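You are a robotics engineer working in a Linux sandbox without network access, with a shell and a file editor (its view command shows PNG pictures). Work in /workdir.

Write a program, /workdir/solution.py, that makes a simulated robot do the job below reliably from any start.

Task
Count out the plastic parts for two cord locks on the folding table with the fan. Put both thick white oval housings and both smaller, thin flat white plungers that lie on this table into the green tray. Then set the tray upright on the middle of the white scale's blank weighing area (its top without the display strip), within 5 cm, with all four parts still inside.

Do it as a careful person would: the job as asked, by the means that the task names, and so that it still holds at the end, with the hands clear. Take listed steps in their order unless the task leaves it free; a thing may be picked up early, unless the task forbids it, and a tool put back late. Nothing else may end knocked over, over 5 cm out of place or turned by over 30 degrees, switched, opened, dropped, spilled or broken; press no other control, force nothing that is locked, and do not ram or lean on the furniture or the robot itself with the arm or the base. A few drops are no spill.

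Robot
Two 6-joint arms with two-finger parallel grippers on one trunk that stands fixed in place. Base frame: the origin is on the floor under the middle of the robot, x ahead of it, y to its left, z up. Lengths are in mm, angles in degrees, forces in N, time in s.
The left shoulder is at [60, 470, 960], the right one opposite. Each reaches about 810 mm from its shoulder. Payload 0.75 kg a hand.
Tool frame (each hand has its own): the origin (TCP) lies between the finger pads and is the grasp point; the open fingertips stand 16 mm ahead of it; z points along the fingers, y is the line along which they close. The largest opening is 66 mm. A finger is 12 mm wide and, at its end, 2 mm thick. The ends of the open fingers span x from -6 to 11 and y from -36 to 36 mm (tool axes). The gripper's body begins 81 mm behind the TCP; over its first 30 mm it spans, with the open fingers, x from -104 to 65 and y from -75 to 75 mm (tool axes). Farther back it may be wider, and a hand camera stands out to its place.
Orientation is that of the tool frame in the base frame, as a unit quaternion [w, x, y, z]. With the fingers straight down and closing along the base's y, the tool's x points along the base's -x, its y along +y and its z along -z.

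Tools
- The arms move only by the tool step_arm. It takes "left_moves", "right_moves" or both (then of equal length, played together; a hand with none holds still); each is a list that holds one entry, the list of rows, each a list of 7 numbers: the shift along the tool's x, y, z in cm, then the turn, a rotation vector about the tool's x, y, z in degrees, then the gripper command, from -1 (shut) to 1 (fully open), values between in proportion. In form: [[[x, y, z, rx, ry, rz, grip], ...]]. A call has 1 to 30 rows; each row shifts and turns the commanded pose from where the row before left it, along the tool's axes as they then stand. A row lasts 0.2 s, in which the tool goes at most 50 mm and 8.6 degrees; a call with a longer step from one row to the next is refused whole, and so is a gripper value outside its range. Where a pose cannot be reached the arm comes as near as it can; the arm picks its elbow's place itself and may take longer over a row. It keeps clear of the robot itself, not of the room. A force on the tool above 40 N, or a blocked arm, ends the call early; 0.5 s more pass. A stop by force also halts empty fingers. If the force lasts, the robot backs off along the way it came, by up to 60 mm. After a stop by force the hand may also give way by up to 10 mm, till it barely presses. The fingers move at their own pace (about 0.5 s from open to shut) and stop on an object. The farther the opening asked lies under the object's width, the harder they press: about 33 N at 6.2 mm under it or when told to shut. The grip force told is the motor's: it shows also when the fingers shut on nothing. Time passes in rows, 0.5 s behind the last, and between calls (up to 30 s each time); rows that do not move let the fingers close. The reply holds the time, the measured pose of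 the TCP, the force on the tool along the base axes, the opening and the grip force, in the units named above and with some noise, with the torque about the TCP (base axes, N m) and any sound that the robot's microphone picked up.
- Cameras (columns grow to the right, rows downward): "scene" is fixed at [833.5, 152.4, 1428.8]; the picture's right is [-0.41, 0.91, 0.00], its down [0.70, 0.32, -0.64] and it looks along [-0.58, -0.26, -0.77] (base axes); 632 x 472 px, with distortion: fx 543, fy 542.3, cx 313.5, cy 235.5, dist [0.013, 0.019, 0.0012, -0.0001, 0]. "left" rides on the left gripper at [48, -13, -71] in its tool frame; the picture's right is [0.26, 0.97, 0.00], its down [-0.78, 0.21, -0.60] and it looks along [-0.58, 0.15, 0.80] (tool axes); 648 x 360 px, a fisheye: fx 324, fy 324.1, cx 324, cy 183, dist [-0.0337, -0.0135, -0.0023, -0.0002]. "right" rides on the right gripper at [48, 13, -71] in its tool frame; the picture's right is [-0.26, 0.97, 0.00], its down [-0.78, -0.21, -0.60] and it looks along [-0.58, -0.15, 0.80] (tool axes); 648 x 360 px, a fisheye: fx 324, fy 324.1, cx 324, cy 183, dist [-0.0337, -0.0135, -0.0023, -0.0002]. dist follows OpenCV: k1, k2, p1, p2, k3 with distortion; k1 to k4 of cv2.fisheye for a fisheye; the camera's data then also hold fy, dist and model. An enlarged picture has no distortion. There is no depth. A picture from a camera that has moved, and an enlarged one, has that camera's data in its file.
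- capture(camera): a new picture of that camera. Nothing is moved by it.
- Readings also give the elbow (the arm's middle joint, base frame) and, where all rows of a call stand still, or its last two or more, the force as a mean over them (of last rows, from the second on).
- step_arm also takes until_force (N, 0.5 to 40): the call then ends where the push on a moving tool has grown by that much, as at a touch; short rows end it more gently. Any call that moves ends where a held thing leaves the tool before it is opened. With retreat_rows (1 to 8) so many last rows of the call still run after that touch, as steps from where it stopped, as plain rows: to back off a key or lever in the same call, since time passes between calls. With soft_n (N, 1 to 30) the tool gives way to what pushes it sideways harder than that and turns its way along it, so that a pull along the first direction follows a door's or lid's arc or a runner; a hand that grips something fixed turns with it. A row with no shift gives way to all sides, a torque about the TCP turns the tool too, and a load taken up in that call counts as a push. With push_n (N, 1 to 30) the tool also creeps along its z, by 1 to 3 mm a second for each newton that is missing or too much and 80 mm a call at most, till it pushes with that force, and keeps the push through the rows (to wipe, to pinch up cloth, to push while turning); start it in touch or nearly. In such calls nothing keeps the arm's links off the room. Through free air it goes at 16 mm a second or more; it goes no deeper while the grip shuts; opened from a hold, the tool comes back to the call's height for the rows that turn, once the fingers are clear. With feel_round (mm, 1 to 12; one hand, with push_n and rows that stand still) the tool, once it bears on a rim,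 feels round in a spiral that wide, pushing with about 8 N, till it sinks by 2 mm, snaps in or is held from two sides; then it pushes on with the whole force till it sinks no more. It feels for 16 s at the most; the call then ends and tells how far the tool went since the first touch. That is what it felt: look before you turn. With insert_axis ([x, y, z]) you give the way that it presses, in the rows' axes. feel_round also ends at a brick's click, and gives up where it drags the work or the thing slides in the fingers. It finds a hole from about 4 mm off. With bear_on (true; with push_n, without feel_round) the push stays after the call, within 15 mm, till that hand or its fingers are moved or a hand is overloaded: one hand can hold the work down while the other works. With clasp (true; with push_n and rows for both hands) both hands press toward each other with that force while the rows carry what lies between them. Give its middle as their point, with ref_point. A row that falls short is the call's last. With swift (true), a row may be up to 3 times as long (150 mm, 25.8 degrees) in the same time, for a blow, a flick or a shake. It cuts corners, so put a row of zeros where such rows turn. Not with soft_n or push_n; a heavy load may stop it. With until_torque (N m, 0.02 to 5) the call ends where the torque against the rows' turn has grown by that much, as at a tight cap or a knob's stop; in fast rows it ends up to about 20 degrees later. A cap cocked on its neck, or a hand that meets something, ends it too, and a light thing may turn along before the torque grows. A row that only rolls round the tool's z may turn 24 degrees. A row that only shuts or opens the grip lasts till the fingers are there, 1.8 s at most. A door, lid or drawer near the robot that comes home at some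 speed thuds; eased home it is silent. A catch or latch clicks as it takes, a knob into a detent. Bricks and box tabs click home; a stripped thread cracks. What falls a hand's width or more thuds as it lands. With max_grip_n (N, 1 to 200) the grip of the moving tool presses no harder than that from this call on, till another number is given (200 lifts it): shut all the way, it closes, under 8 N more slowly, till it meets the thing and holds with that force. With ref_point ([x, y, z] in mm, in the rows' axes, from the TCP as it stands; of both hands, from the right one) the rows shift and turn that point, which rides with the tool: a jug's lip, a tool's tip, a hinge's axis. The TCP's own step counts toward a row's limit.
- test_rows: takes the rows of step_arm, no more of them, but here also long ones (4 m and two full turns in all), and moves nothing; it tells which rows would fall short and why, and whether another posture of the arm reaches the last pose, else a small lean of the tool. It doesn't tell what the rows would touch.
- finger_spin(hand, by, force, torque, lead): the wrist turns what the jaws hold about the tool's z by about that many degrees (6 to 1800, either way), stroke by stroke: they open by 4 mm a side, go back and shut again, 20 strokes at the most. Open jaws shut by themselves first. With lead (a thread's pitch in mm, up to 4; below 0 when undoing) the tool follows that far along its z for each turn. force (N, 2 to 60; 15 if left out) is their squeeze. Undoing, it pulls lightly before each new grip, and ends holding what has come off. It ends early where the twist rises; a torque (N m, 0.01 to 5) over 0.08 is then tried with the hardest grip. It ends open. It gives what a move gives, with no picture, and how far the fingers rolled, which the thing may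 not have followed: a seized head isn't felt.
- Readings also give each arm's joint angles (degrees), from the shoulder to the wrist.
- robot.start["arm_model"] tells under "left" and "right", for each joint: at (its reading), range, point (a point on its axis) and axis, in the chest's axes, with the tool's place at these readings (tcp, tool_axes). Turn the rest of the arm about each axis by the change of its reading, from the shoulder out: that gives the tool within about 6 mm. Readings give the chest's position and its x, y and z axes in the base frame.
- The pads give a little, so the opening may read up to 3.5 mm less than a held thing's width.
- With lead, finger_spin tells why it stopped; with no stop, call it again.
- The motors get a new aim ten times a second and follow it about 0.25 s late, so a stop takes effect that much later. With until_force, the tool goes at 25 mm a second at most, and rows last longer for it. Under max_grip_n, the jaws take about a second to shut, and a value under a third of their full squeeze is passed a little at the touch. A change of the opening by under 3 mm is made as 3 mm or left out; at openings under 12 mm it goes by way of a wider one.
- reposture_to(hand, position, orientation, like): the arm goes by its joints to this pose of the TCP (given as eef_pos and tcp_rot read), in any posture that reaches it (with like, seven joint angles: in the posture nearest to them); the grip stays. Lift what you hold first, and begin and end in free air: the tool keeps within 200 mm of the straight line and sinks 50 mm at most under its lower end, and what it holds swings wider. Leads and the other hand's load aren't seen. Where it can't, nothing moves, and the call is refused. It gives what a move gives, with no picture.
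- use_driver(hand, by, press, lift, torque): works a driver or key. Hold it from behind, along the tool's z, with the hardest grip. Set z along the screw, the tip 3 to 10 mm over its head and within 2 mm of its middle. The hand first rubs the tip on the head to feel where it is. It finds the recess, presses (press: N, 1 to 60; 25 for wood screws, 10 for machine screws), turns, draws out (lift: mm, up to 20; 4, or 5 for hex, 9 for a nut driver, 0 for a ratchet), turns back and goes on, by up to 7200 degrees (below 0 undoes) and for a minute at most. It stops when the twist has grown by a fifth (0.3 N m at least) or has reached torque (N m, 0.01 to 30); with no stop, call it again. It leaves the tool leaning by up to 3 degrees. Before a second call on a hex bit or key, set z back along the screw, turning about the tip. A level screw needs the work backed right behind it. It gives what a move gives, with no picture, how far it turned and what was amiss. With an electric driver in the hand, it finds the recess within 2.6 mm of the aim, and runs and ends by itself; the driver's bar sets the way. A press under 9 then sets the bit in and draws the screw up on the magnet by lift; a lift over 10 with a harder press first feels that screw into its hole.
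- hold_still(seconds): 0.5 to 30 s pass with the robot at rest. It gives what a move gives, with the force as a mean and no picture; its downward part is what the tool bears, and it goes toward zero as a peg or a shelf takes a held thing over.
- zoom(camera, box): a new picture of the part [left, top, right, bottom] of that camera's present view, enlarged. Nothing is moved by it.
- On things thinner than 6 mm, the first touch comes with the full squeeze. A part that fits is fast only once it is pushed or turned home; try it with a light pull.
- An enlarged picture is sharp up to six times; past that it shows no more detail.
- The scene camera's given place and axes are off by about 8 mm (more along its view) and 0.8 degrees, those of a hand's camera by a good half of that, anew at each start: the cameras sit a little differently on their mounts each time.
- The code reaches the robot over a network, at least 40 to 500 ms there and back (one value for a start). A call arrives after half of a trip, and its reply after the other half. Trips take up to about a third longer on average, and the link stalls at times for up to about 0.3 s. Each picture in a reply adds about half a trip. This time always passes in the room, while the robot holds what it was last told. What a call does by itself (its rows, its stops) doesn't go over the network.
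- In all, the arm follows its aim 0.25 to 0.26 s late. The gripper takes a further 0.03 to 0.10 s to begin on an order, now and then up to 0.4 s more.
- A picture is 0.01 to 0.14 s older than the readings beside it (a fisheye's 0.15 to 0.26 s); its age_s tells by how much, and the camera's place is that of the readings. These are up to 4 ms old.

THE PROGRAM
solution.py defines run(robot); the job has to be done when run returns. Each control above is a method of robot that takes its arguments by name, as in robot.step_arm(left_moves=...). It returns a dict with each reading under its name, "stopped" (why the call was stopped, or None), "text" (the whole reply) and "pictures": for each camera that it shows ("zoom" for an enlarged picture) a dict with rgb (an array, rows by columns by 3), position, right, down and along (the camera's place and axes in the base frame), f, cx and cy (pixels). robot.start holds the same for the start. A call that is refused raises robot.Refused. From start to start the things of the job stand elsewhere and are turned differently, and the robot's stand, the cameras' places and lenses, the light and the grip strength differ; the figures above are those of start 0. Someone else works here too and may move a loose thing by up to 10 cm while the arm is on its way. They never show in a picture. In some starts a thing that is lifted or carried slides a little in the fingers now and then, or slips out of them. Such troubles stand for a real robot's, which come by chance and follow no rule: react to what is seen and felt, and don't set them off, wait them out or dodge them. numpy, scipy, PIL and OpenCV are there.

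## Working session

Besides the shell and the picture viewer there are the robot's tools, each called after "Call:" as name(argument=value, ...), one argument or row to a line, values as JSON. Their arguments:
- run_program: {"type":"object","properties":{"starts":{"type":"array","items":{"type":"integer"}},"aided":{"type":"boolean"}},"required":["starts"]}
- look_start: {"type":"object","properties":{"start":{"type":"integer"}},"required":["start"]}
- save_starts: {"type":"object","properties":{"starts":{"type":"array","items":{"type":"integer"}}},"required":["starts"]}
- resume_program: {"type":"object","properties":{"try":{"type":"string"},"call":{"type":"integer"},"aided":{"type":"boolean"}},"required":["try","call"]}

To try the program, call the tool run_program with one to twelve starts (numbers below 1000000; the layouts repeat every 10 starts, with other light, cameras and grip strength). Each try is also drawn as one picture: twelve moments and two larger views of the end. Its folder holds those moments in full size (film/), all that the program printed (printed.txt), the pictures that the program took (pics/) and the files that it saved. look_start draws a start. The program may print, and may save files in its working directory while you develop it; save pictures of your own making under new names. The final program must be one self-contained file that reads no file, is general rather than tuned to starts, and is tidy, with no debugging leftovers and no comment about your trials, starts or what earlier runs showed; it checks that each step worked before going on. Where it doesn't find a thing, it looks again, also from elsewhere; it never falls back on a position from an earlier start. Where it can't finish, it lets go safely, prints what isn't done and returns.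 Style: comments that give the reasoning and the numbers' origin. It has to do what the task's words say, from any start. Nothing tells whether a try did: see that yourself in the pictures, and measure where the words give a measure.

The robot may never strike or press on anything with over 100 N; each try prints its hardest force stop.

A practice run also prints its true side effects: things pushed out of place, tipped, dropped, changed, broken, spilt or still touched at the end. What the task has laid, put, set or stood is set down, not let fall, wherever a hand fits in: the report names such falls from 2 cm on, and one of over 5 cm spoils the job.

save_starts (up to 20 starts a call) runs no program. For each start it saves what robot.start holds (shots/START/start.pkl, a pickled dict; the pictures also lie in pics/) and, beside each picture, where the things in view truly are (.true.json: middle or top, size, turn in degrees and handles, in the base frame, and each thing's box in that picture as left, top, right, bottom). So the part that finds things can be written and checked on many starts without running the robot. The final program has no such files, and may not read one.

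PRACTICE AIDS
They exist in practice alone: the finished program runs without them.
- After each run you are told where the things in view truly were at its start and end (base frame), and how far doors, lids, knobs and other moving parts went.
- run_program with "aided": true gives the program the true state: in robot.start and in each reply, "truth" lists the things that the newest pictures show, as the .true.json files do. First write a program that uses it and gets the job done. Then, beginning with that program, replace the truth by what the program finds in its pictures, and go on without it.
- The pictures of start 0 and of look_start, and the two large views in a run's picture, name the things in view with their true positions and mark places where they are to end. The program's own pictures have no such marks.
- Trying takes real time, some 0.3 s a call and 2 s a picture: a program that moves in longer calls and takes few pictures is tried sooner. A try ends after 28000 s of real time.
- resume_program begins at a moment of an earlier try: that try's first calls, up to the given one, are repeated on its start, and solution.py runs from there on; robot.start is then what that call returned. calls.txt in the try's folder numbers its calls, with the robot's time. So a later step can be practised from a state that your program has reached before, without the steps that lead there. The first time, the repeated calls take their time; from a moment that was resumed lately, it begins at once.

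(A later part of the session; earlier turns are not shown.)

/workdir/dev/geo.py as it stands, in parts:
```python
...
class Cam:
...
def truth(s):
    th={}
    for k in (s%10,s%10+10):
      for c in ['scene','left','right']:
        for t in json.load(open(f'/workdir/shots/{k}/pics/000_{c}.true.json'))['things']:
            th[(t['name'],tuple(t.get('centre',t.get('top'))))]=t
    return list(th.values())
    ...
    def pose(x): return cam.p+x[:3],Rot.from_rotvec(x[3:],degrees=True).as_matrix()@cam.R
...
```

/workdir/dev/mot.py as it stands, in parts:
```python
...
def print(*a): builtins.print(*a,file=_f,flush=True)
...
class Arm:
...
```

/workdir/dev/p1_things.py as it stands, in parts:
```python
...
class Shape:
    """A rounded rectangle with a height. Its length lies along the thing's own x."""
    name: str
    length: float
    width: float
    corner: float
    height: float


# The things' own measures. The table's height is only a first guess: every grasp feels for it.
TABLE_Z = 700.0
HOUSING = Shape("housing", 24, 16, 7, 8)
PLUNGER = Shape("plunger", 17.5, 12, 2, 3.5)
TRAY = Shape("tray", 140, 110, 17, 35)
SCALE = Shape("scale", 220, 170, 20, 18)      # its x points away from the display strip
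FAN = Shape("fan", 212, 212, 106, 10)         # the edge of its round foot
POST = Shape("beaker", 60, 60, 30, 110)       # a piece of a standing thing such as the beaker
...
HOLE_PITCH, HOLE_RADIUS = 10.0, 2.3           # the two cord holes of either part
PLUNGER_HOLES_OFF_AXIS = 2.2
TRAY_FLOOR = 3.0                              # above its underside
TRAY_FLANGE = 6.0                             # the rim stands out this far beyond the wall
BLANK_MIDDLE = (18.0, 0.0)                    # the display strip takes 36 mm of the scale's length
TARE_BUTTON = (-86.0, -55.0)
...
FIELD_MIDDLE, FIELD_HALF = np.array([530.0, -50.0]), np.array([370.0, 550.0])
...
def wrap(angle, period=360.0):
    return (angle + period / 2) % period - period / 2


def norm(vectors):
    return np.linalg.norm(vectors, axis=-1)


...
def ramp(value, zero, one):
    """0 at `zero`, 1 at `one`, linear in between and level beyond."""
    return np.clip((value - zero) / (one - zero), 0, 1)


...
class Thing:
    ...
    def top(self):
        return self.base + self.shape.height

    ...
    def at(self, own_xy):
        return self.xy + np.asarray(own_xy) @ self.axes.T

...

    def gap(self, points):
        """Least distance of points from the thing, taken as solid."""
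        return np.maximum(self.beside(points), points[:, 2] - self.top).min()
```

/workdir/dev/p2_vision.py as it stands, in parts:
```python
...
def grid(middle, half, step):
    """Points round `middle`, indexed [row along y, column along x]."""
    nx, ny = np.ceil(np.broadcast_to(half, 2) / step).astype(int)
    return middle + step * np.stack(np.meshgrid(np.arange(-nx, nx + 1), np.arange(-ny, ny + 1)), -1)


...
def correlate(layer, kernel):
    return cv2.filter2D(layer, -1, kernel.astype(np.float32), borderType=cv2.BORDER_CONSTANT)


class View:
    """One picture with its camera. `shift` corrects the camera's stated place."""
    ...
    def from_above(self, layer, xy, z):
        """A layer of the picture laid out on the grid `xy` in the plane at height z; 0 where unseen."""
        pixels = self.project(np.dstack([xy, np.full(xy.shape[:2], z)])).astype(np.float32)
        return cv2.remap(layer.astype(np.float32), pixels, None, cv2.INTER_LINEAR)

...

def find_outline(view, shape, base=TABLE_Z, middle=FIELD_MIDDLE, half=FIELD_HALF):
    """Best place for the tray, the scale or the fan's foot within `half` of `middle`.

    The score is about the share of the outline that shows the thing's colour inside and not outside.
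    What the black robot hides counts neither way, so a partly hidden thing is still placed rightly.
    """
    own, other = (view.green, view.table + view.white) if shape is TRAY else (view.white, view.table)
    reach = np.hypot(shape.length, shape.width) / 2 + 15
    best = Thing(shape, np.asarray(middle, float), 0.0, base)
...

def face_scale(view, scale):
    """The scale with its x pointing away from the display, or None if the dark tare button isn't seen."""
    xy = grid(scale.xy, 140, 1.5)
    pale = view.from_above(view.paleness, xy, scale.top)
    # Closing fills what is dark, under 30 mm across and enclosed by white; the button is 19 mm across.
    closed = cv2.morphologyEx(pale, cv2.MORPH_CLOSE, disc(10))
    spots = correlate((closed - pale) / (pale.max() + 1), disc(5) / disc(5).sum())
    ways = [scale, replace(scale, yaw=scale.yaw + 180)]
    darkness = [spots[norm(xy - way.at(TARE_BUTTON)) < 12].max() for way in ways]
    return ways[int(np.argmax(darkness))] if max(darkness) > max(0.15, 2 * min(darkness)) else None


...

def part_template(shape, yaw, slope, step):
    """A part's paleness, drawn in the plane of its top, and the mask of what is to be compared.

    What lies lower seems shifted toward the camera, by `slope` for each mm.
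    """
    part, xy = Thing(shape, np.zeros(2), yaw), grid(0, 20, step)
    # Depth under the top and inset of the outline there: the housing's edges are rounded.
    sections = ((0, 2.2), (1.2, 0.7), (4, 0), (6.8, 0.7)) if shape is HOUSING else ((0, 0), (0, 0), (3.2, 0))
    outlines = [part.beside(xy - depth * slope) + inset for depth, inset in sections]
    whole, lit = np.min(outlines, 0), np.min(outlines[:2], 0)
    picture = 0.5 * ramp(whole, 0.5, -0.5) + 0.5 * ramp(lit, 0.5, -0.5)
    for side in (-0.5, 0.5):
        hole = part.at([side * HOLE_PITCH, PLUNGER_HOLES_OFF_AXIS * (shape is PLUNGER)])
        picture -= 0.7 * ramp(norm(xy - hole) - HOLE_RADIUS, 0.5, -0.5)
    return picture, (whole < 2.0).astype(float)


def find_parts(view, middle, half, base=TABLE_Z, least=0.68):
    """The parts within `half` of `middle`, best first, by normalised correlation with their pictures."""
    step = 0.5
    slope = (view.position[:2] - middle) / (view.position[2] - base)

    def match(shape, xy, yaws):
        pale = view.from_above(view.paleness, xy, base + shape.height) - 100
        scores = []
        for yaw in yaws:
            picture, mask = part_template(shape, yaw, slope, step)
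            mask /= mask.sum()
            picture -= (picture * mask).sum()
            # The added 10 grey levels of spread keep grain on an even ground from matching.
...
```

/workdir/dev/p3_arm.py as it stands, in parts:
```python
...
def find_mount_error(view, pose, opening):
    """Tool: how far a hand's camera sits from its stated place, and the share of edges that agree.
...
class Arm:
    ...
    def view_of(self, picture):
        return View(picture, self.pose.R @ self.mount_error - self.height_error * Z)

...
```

View /tmp/m.png

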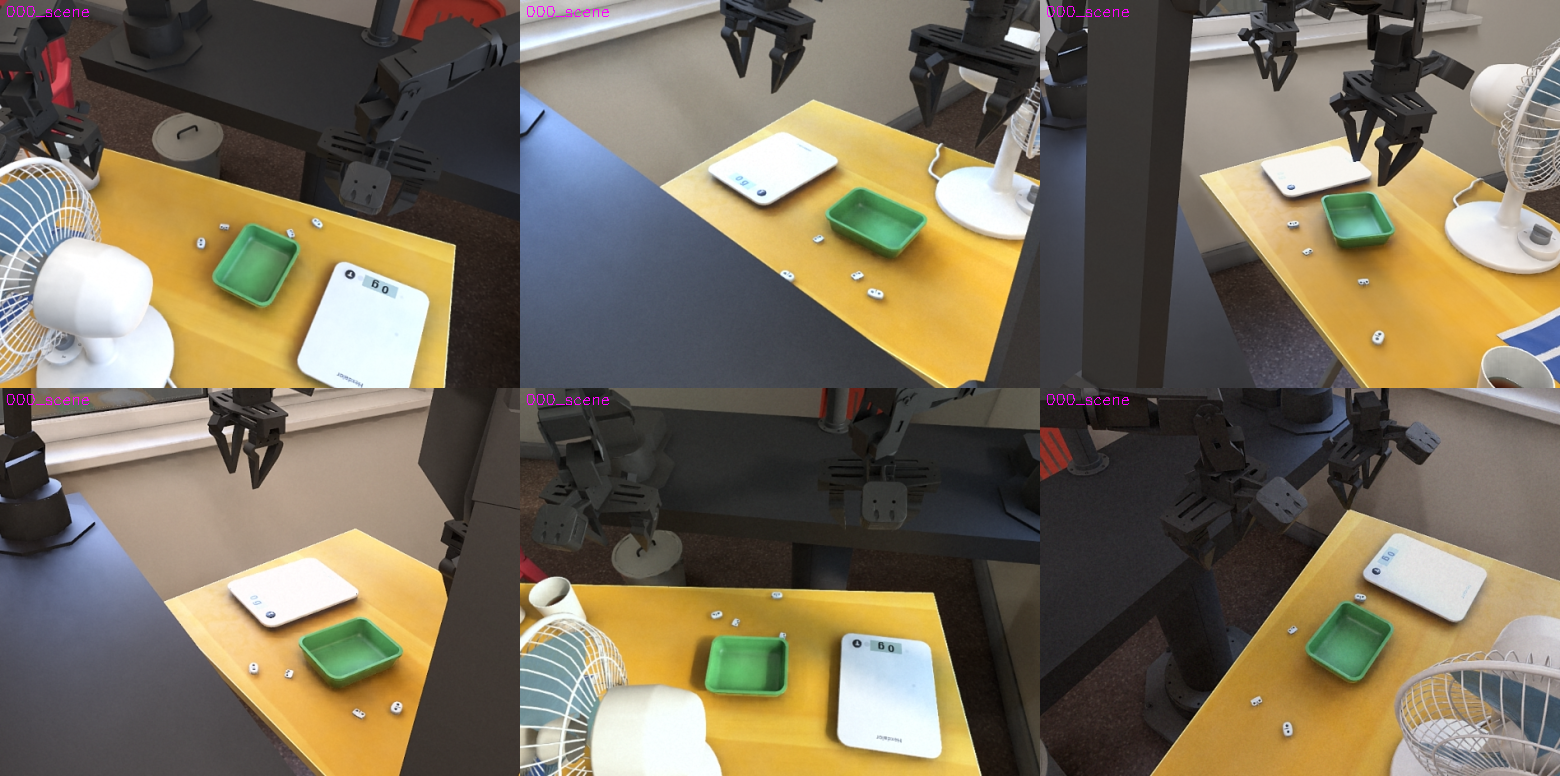

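View /tmp/m2.png

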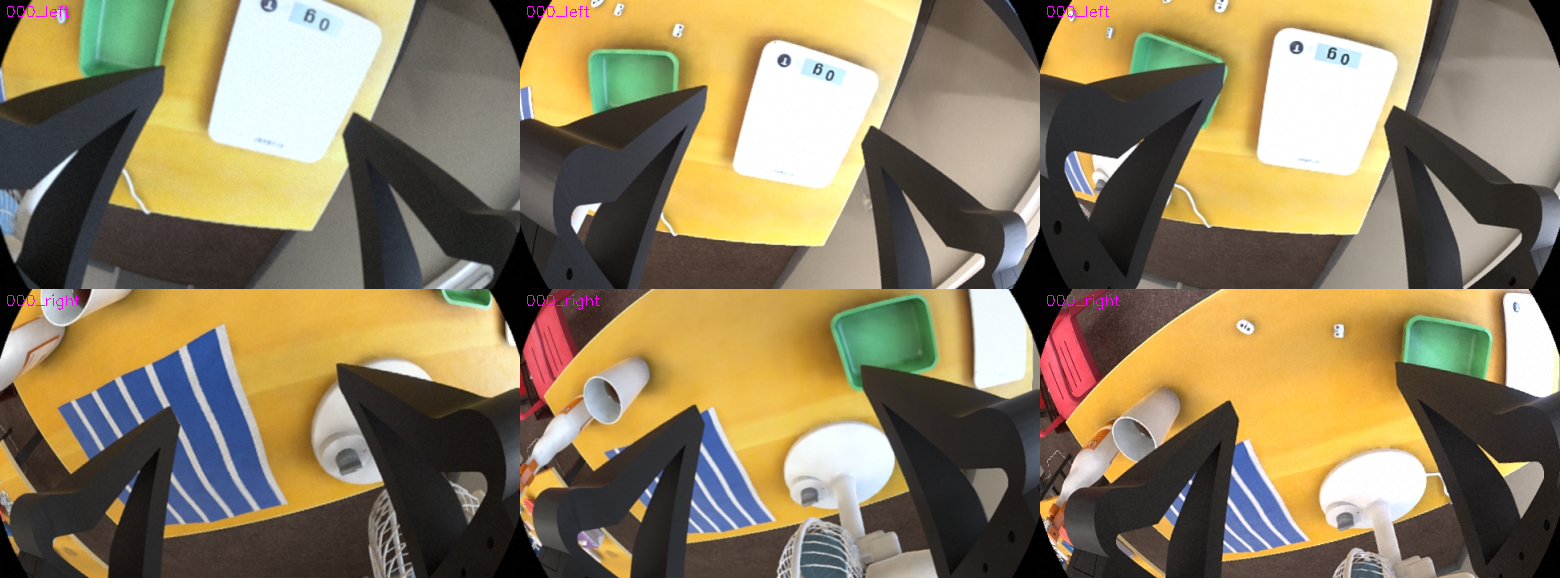

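```bash
cd /workdir/dev; python3 - <<'EOF'
import re
p=open('p1_things.py').read()
p=p.replace('''    """A rounded rectangle with a height. Its length lies along the thing's own x."""
    name: str
    length: float
    width: float
    corner: float
    height: float
''','''    """A rounded rectangle with a height. Its length lies along the thing's own x."""
    name: str
    length: float
    width: float
    corner: float
    height: float
    sections: tuple = ((0, 0),)   # depths under the top, each with the outline's inset there
''')
p=p.replace('''HOUSING = Shape("housing", 24, 16, 7, 8)
PLUNGER = Shape("plunger", 17.5, 12, 2, 3.5)
TRAY = Shape("tray", 140, 110, 17, 35)
SCALE = Shape("scale", 220, 170, 20, 18)      # its x points away from the display strip
''','''HOUSING = Shape("housing", 24, 16, 7, 8, ((0, 2.2), (1.2, 0.7), (4, 0), (6.8, 0.7)))
PLUNGER = Shape("plunger", 17.5, 12, 2, 3.5, ((0, 0), (3.2, 0)))
TRAY = Shape("tray", 140, 110, 17, 35, ((0, 0), (3, 0), (17, 5), (25, 6), (33, 7)))
SCALE = Shape("scale", 220, 170, 20, 18)      # its x points away from the display strip
''')
p=p.replace('''    def gap(self, points):
        """Least distance of points from the thing, taken as solid."""
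        return np.maximum(self.beside(points), points[:, 2] - self.top).min()
''','''    def gap(self, points):
        """Least distance of points from the thing. The tray is hollow: only its wall and rim count."""
        beside = self.beside(points)
        if self.shape is TRAY:
            beside = np.maximum(beside, -TRAY_WALL - beside)
        return np.maximum(beside, points[:, 2] - self.top).min()

    def outlines_from(self, eye, xy):
        """`beside` for each section as it appears from the eye, for points in the plane of the top."""
        slopes = (xy - eye[:2]) / (eye[2] - self.top)
        return np.array([self.beside(xy + depth * slopes) + inset for depth, inset in self.shape.sections])
''')
p=p.replace('''TRAY_FLANGE = 6.0                             # the rim stands out this far beyond the wall
''','''TRAY_FLANGE, TRAY_WALL = 6.0, 9.0             # from the rim's outer edge to the wall's top, and to its foot
''')
open('p1_things.py','w').write(p)

v=open('p2_vision.py').read()
a=v.index('def find_outline');b=v.index('def face_scale')
v=v[:a]+'''def find_outline(view, shape, base=TABLE_Z, middle=FIELD_MIDDLE, half=FIELD_HALF, apart_from=None):
    """Best place for the tray, the scale or the fan's foot within `half` of `middle`.

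    The score is about the share of the outline that shows the thing's colour inside and not outside.
    What the black robot hides counts neither way, so a partly hidden thing is still placed rightly.
    """
    own, other = (view.green, view.table + view.white) if shape is TRAY else (view.white, view.table)
    reach = np.hypot(shape.length, shape.width) / 2 + shape.height + 15
    all_round = np.arange(-90, 90, 7.5)
    best = Thing(shape, np.asarray(middle, float), 0.0, base)
    # A few degrees of camera error stretch a picture by some per cent, hence the bands' widths.
    for step, band, span, yaws in ((6, 18, half, all_round), (3, 10, np.minimum(half, 24), all_round),
                                   (1.5, shape.length / 25, 6, np.arange(-6, 7, 1.5))):
        xy = grid(best.xy, span + reach, step)
        inner, outer = (view.from_above(layer, xy, best.top) for layer in (own, other))
        allowed = (np.abs(xy - best.xy) <= span).all(-1)
        if apart_from:
            allowed &= apart_from.beside(xy) > shape.width / 3
        # Where only one straight edge shows, a faint pull toward the middle settles the place along it.
        bias = np.where(allowed, -0.005 * norm((xy - middle) / half), -9)
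        tried = []
        for yaw in best.yaw + yaws if shape.length != shape.width else [0.0]:
            d = replace(best, yaw=yaw).outlines_from(view.position, grid(best.xy, reach, step)).min(0)
            edge = -np.sign(d) * ramp(np.abs(d), 0, 0.4 * band) * ramp(np.abs(d), 1.5 * band, 0.6 * band)
            inside, outside, body = (k / k.sum() for k in (edge.clip(0), (-edge).clip(0), d < -band))
            seen = correlate(inner, inside)
            # Both colours have to show, and no table may show through the thing.
            score = (np.sqrt((seen * correlate(outer, outside)).clip(0)) - 0.5 * correlate(inner, outside)
                     - correlate(outer, 0.5 * inside + body) + bias)
            i = np.unravel_index(np.argmax(score), score.shape)
            tried.append(Thing(shape, xy[i], yaw, base, float(score[i])))
        best = max(tried, key=lambda thing: thing.score)
    return best


'''+v[b:]
a=v.index('def part_template');b=v.index('def find_parts')
v=v[:a]+'''def part_template(part, eye, step):
    """A part's paleness from the eye, drawn in the plane of its top, and the mask of what is compared."""
    xy = grid(part.xy, 20, step)
    outlines = part.outlines_from(eye, xy)
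    # The lower half lies in shade.
    whole, lit = outlines.min(0), outlines[:len(outlines) // 2].min(0)
    picture = 0.5 * ramp(whole, 0.5, -0.5) + 0.5 * ramp(lit, 0.5, -0.5)
    for side in (-0.5, 0.5):
        hole = part.at([side * HOLE_PITCH, PLUNGER_HOLES_OFF_AXIS * (part.shape is PLUNGER)])
        picture -= 0.7 * ramp(norm(xy - hole) - HOLE_RADIUS, 0.5, -0.5)
    return picture, (whole < 2.0).astype(float)


'''+v[b:]
v=v.replace('''    step = 0.5
    slope = (view.position[:2] - middle) / (view.position[2] - base)
''','''    step = 0.5
''').replace("part_template(shape, yaw, slope, step)","part_template(Thing(shape, middle, yaw, base), view.position, step)")
open('p2_vision.py','w').write(v)
EOF
cat > t1.py <<'EOF'
import time,pickle,sys
exec(''.join(open(f'/workdir/dev/{n}.py').read() for n in('p1_things','p2_vision','p3_arm')))
from geo import truth
np.set_printoptions(precision=0,suppress=True,linewidth=200)
class Rb: pass
for cam in sys.argv[1:]:
  for s in range(20):
    d=pickle.load(open(f'/workdir/shots/{s}/start.pkl','rb'));rb=Rb();rb.start=d;T=truth(s);o=[]
    v=View(d['pictures'][cam])
    if cam!='scene':
        a=Arm(rb,cam);a.mount_error,q=find_mount_error(v,a.pose,66);v=a.view_of(d['pictures'][cam]);o+=[a.pose.p]
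    t0=time.time();sc=None
    for sh,n in((TRAY,'green parts tray'),(SCALE,'kitchen scale'),(FAN,'desk fan')):
        t=[t for t in T if t['name']==n][0]
        f=find_outline(v,sh,apart_from=sc)
        if sh is SCALE: sc=Thing(SCALE,np.array(t['centre'][:2]));g=face_scale(v,f);o+=['|',f.xy-t['centre'][:2],g and '%.0f'%wrap(g.yaw),'%.2f'%f.score]
        else: o+=['|',f.xy-t['centre'][:2],'%.0f'%wrap(f.yaw-t['yaw'],180)*(sh is TRAY),'%.2f'%f.score]
    print(s,*o,'%.1fs'%(time.time()-t0))
EOF
python3 t1.py scene right; python3 -c "
import pickle;d=pickle.load(open('/workdir/shots/0/start.pkl','rb'));print(d['arm_model']['left']['range'])"
```

```text
0 | [14.  2.] 0 0.68 | [21.  2.] -2 0.79 | [15. -5.]  0.25 1.2s
1 | [-12. -12.] -4 0.34 | [-18. -26.] 2 0.43 | [-20. -15.]  0.66 1.2s
2 | [14. 24.] -0 0.73 | [14. 28.] -2 0.55 | [ 8. 18.]  0.44 1.2s
3 | [ 8. -6.] 1 0.70 | [0. 0.] 0 0.70 | [ 4. -2.]  0.60 1.2s
4 | [ 0. -4.] 0 0.83 | [-1. -2.] 0 0.73 | [0. 0.]  0.42 1.2s
5 | [ -8. -10.] 1 0.81 | [-10. -21.] 0 0.81 | [-14. -17.]  0.16 1.3s
6 | [ 8. 18.] 3 0.67 | [ 7. 18.] 2 0.33 | [6. 7.]  0.53 1.2s
7 | [ -6. -14.] -0 0.68 | [  0. -15.] 0 0.89 | [ -4. -17.]  0.28 1.2s
8 | [10.  2.] 0 0.66 | [10.  2.] 0 0.80 | [16. -1.]  0.48 1.3s
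9 | [  6. -21.] 3 0.70 | [  9. -16.] 0 0.76 | [ 12. -20.]  0.52 1.3s
10 | [ 0. 16.] 0 0.58 | [-3. 14.] -2 0.66 | [189. 348.]  0.06 1.2s
11 | [16. 18.] -2 0.51 | [10. 16.] 0 0.79 | [15. 10.]  0.32 1.3s
12 | [-6. 12.] 1 0.76 | [-4. 10.] 0 0.90 | [-74. -34.]  0.22 1.2s
13 | [-4.  2.] -0 0.90 | [0. 2.] 0 0.73 | [-4.  1.]  0.57 1.3s
14 | [-8.  1.] 0 0.82 | [0. 5.] 0 0.97 | [-4. -2.]  0.78 1.2s
15 | [2. 6.] -0 0.70 | [-3.  4.] 0 0.93 | [-3. 13.]  0.74 1.2s
16 | [ -2. -10.] 2 0.71 | [ 1. -9.] 0 0.80 | [  1. -10.]  0.52 1.2s
17 | [-0. 18.] -0 0.55 | [-8. 18.] 2 0.83 | [-1. 16.]  0.78 1.2s
18 | [-0. -6.] 0 0.70 | [ -0. -11.] 0 0.78 | [ 62. 290.]  0.25 1.2s
19 | [  0. -10.] -2 0.70 | [ 0. -2.] 0 0.95 | [-2. -6.]  0.28 1.2s
0 [ 512. -308.  919.] | [  5. -15.] 0 0.26 | [ 159. -622.] None 0.36 | [  4. -11.]  0.56 1.2s
1 [ 354. -290.  982.] | [26. 22.] -4 0.31 | [ 230. -355.] None 0.29 | [16. -9.]  0.36 1.3s
2 [ 399. -239.  987.] | [-2.  4.] 2 0.47 | [2. 8.] None 0.36 | [10. 12.]  0.46 1.2s
3 [ 471. -244.  929.] | [ 8. 10.] -0 0.39 | [ 195. -356.] None 0.24 | [  0. -10.]  0.57 1.3s
4 [ 352. -226.  932.] | [ 0. 49.] 2 0.29 | [ 192. -324.] None 0.23 | [-6. 21.]  0.59 1.2s
5 [ 436. -271.  916.] | [ -3. -13.] 4 0.47 | [ 231. -368.] None 0.23 | [30. -0.]  0.35 1.2s
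6 [ 405. -201.  956.] | [-8.  6.] 3 0.55 | [ 223. -358.] None 0.36 | [ 7. 13.]  0.54 1.2s
7 [ 392. -269.  948.] | [ 16. -21.] -4 0.45 | [ 22. -48.] None 0.34 | [ 14. -40.]  0.52 1.2s
8 [ 419. -238.  929.] | [7. 3.] -3 0.50 | [ 234. -382.] None 0.29 | [ 16. -10.]  0.31 1.2s
9 [ 387. -157.  958.] | [16. 26.] -3 0.46 | [ 189. -610.] None 0.36 | [ 4. -4.]  0.45 1.2s
10 [ 438. -238.  929.] | [10. -8.] 2 0.46 | [ 225. -382.] -6 0.25 | [ 24. -18.]  0.39 1.2s
11 [ 346. -291.  935.] | [ 0. 18.] 88 0.30 | [ 228. -380.] None 0.29 | [ 14. -10.]  0.35 1.2s
12 [ 411. -297.  974.] | [ 2. 10.] 2 0.46 | [ 246. -598.] None 0.36 | [18.  8.]  0.38 1.2s
13 [ 370. -194.  973.] | [-17.  -7.] 90 0.36 | [ 222. -360.] None 0.21 | [-4. -8.]  0.80 1.2s
14 [ 444. -261.  975.] | [-8. 34.] 3 0.29 | [ 214. -324.] None 0.27 | [-2. 21.]  0.47 1.1s
15 [ 433. -242.  932.] | [18. -8.] 6 0.31 | [ 238. -350.] None 0.31 | [50.  1.]  0.40 1.1s
16 [ 464. -248.  950.] | [-6. -8.] 3 0.57 | [ 252. -603.] None 0.41 | [13. -0.]  0.36 1.1s
17 [ 423. -274.  920.] | [ 18. -21.] -4 0.35 | [ 212. -394.] None 0.21 | [ 17. -36.]  0.49 1.2s
18 [ 331. -127.  987.] | [19. -6.] 2 0.42 | [ 242. -394.] None 0.36 | [ 20. -16.]  0.44 1.2s
19 [ 402. -111.  953.] | [12. 24.] -3 0.46 | [36. 28.] None 0.34 | [ 2. -2.]  0.58 1.2s
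[[-175.0, 175.0], [-104.0, 70.0], [0.0, 0.0], [2.0, 178.0], [-175.0, 175.0], [-105.0, 126.0], [-175.0, 175.0]]
```

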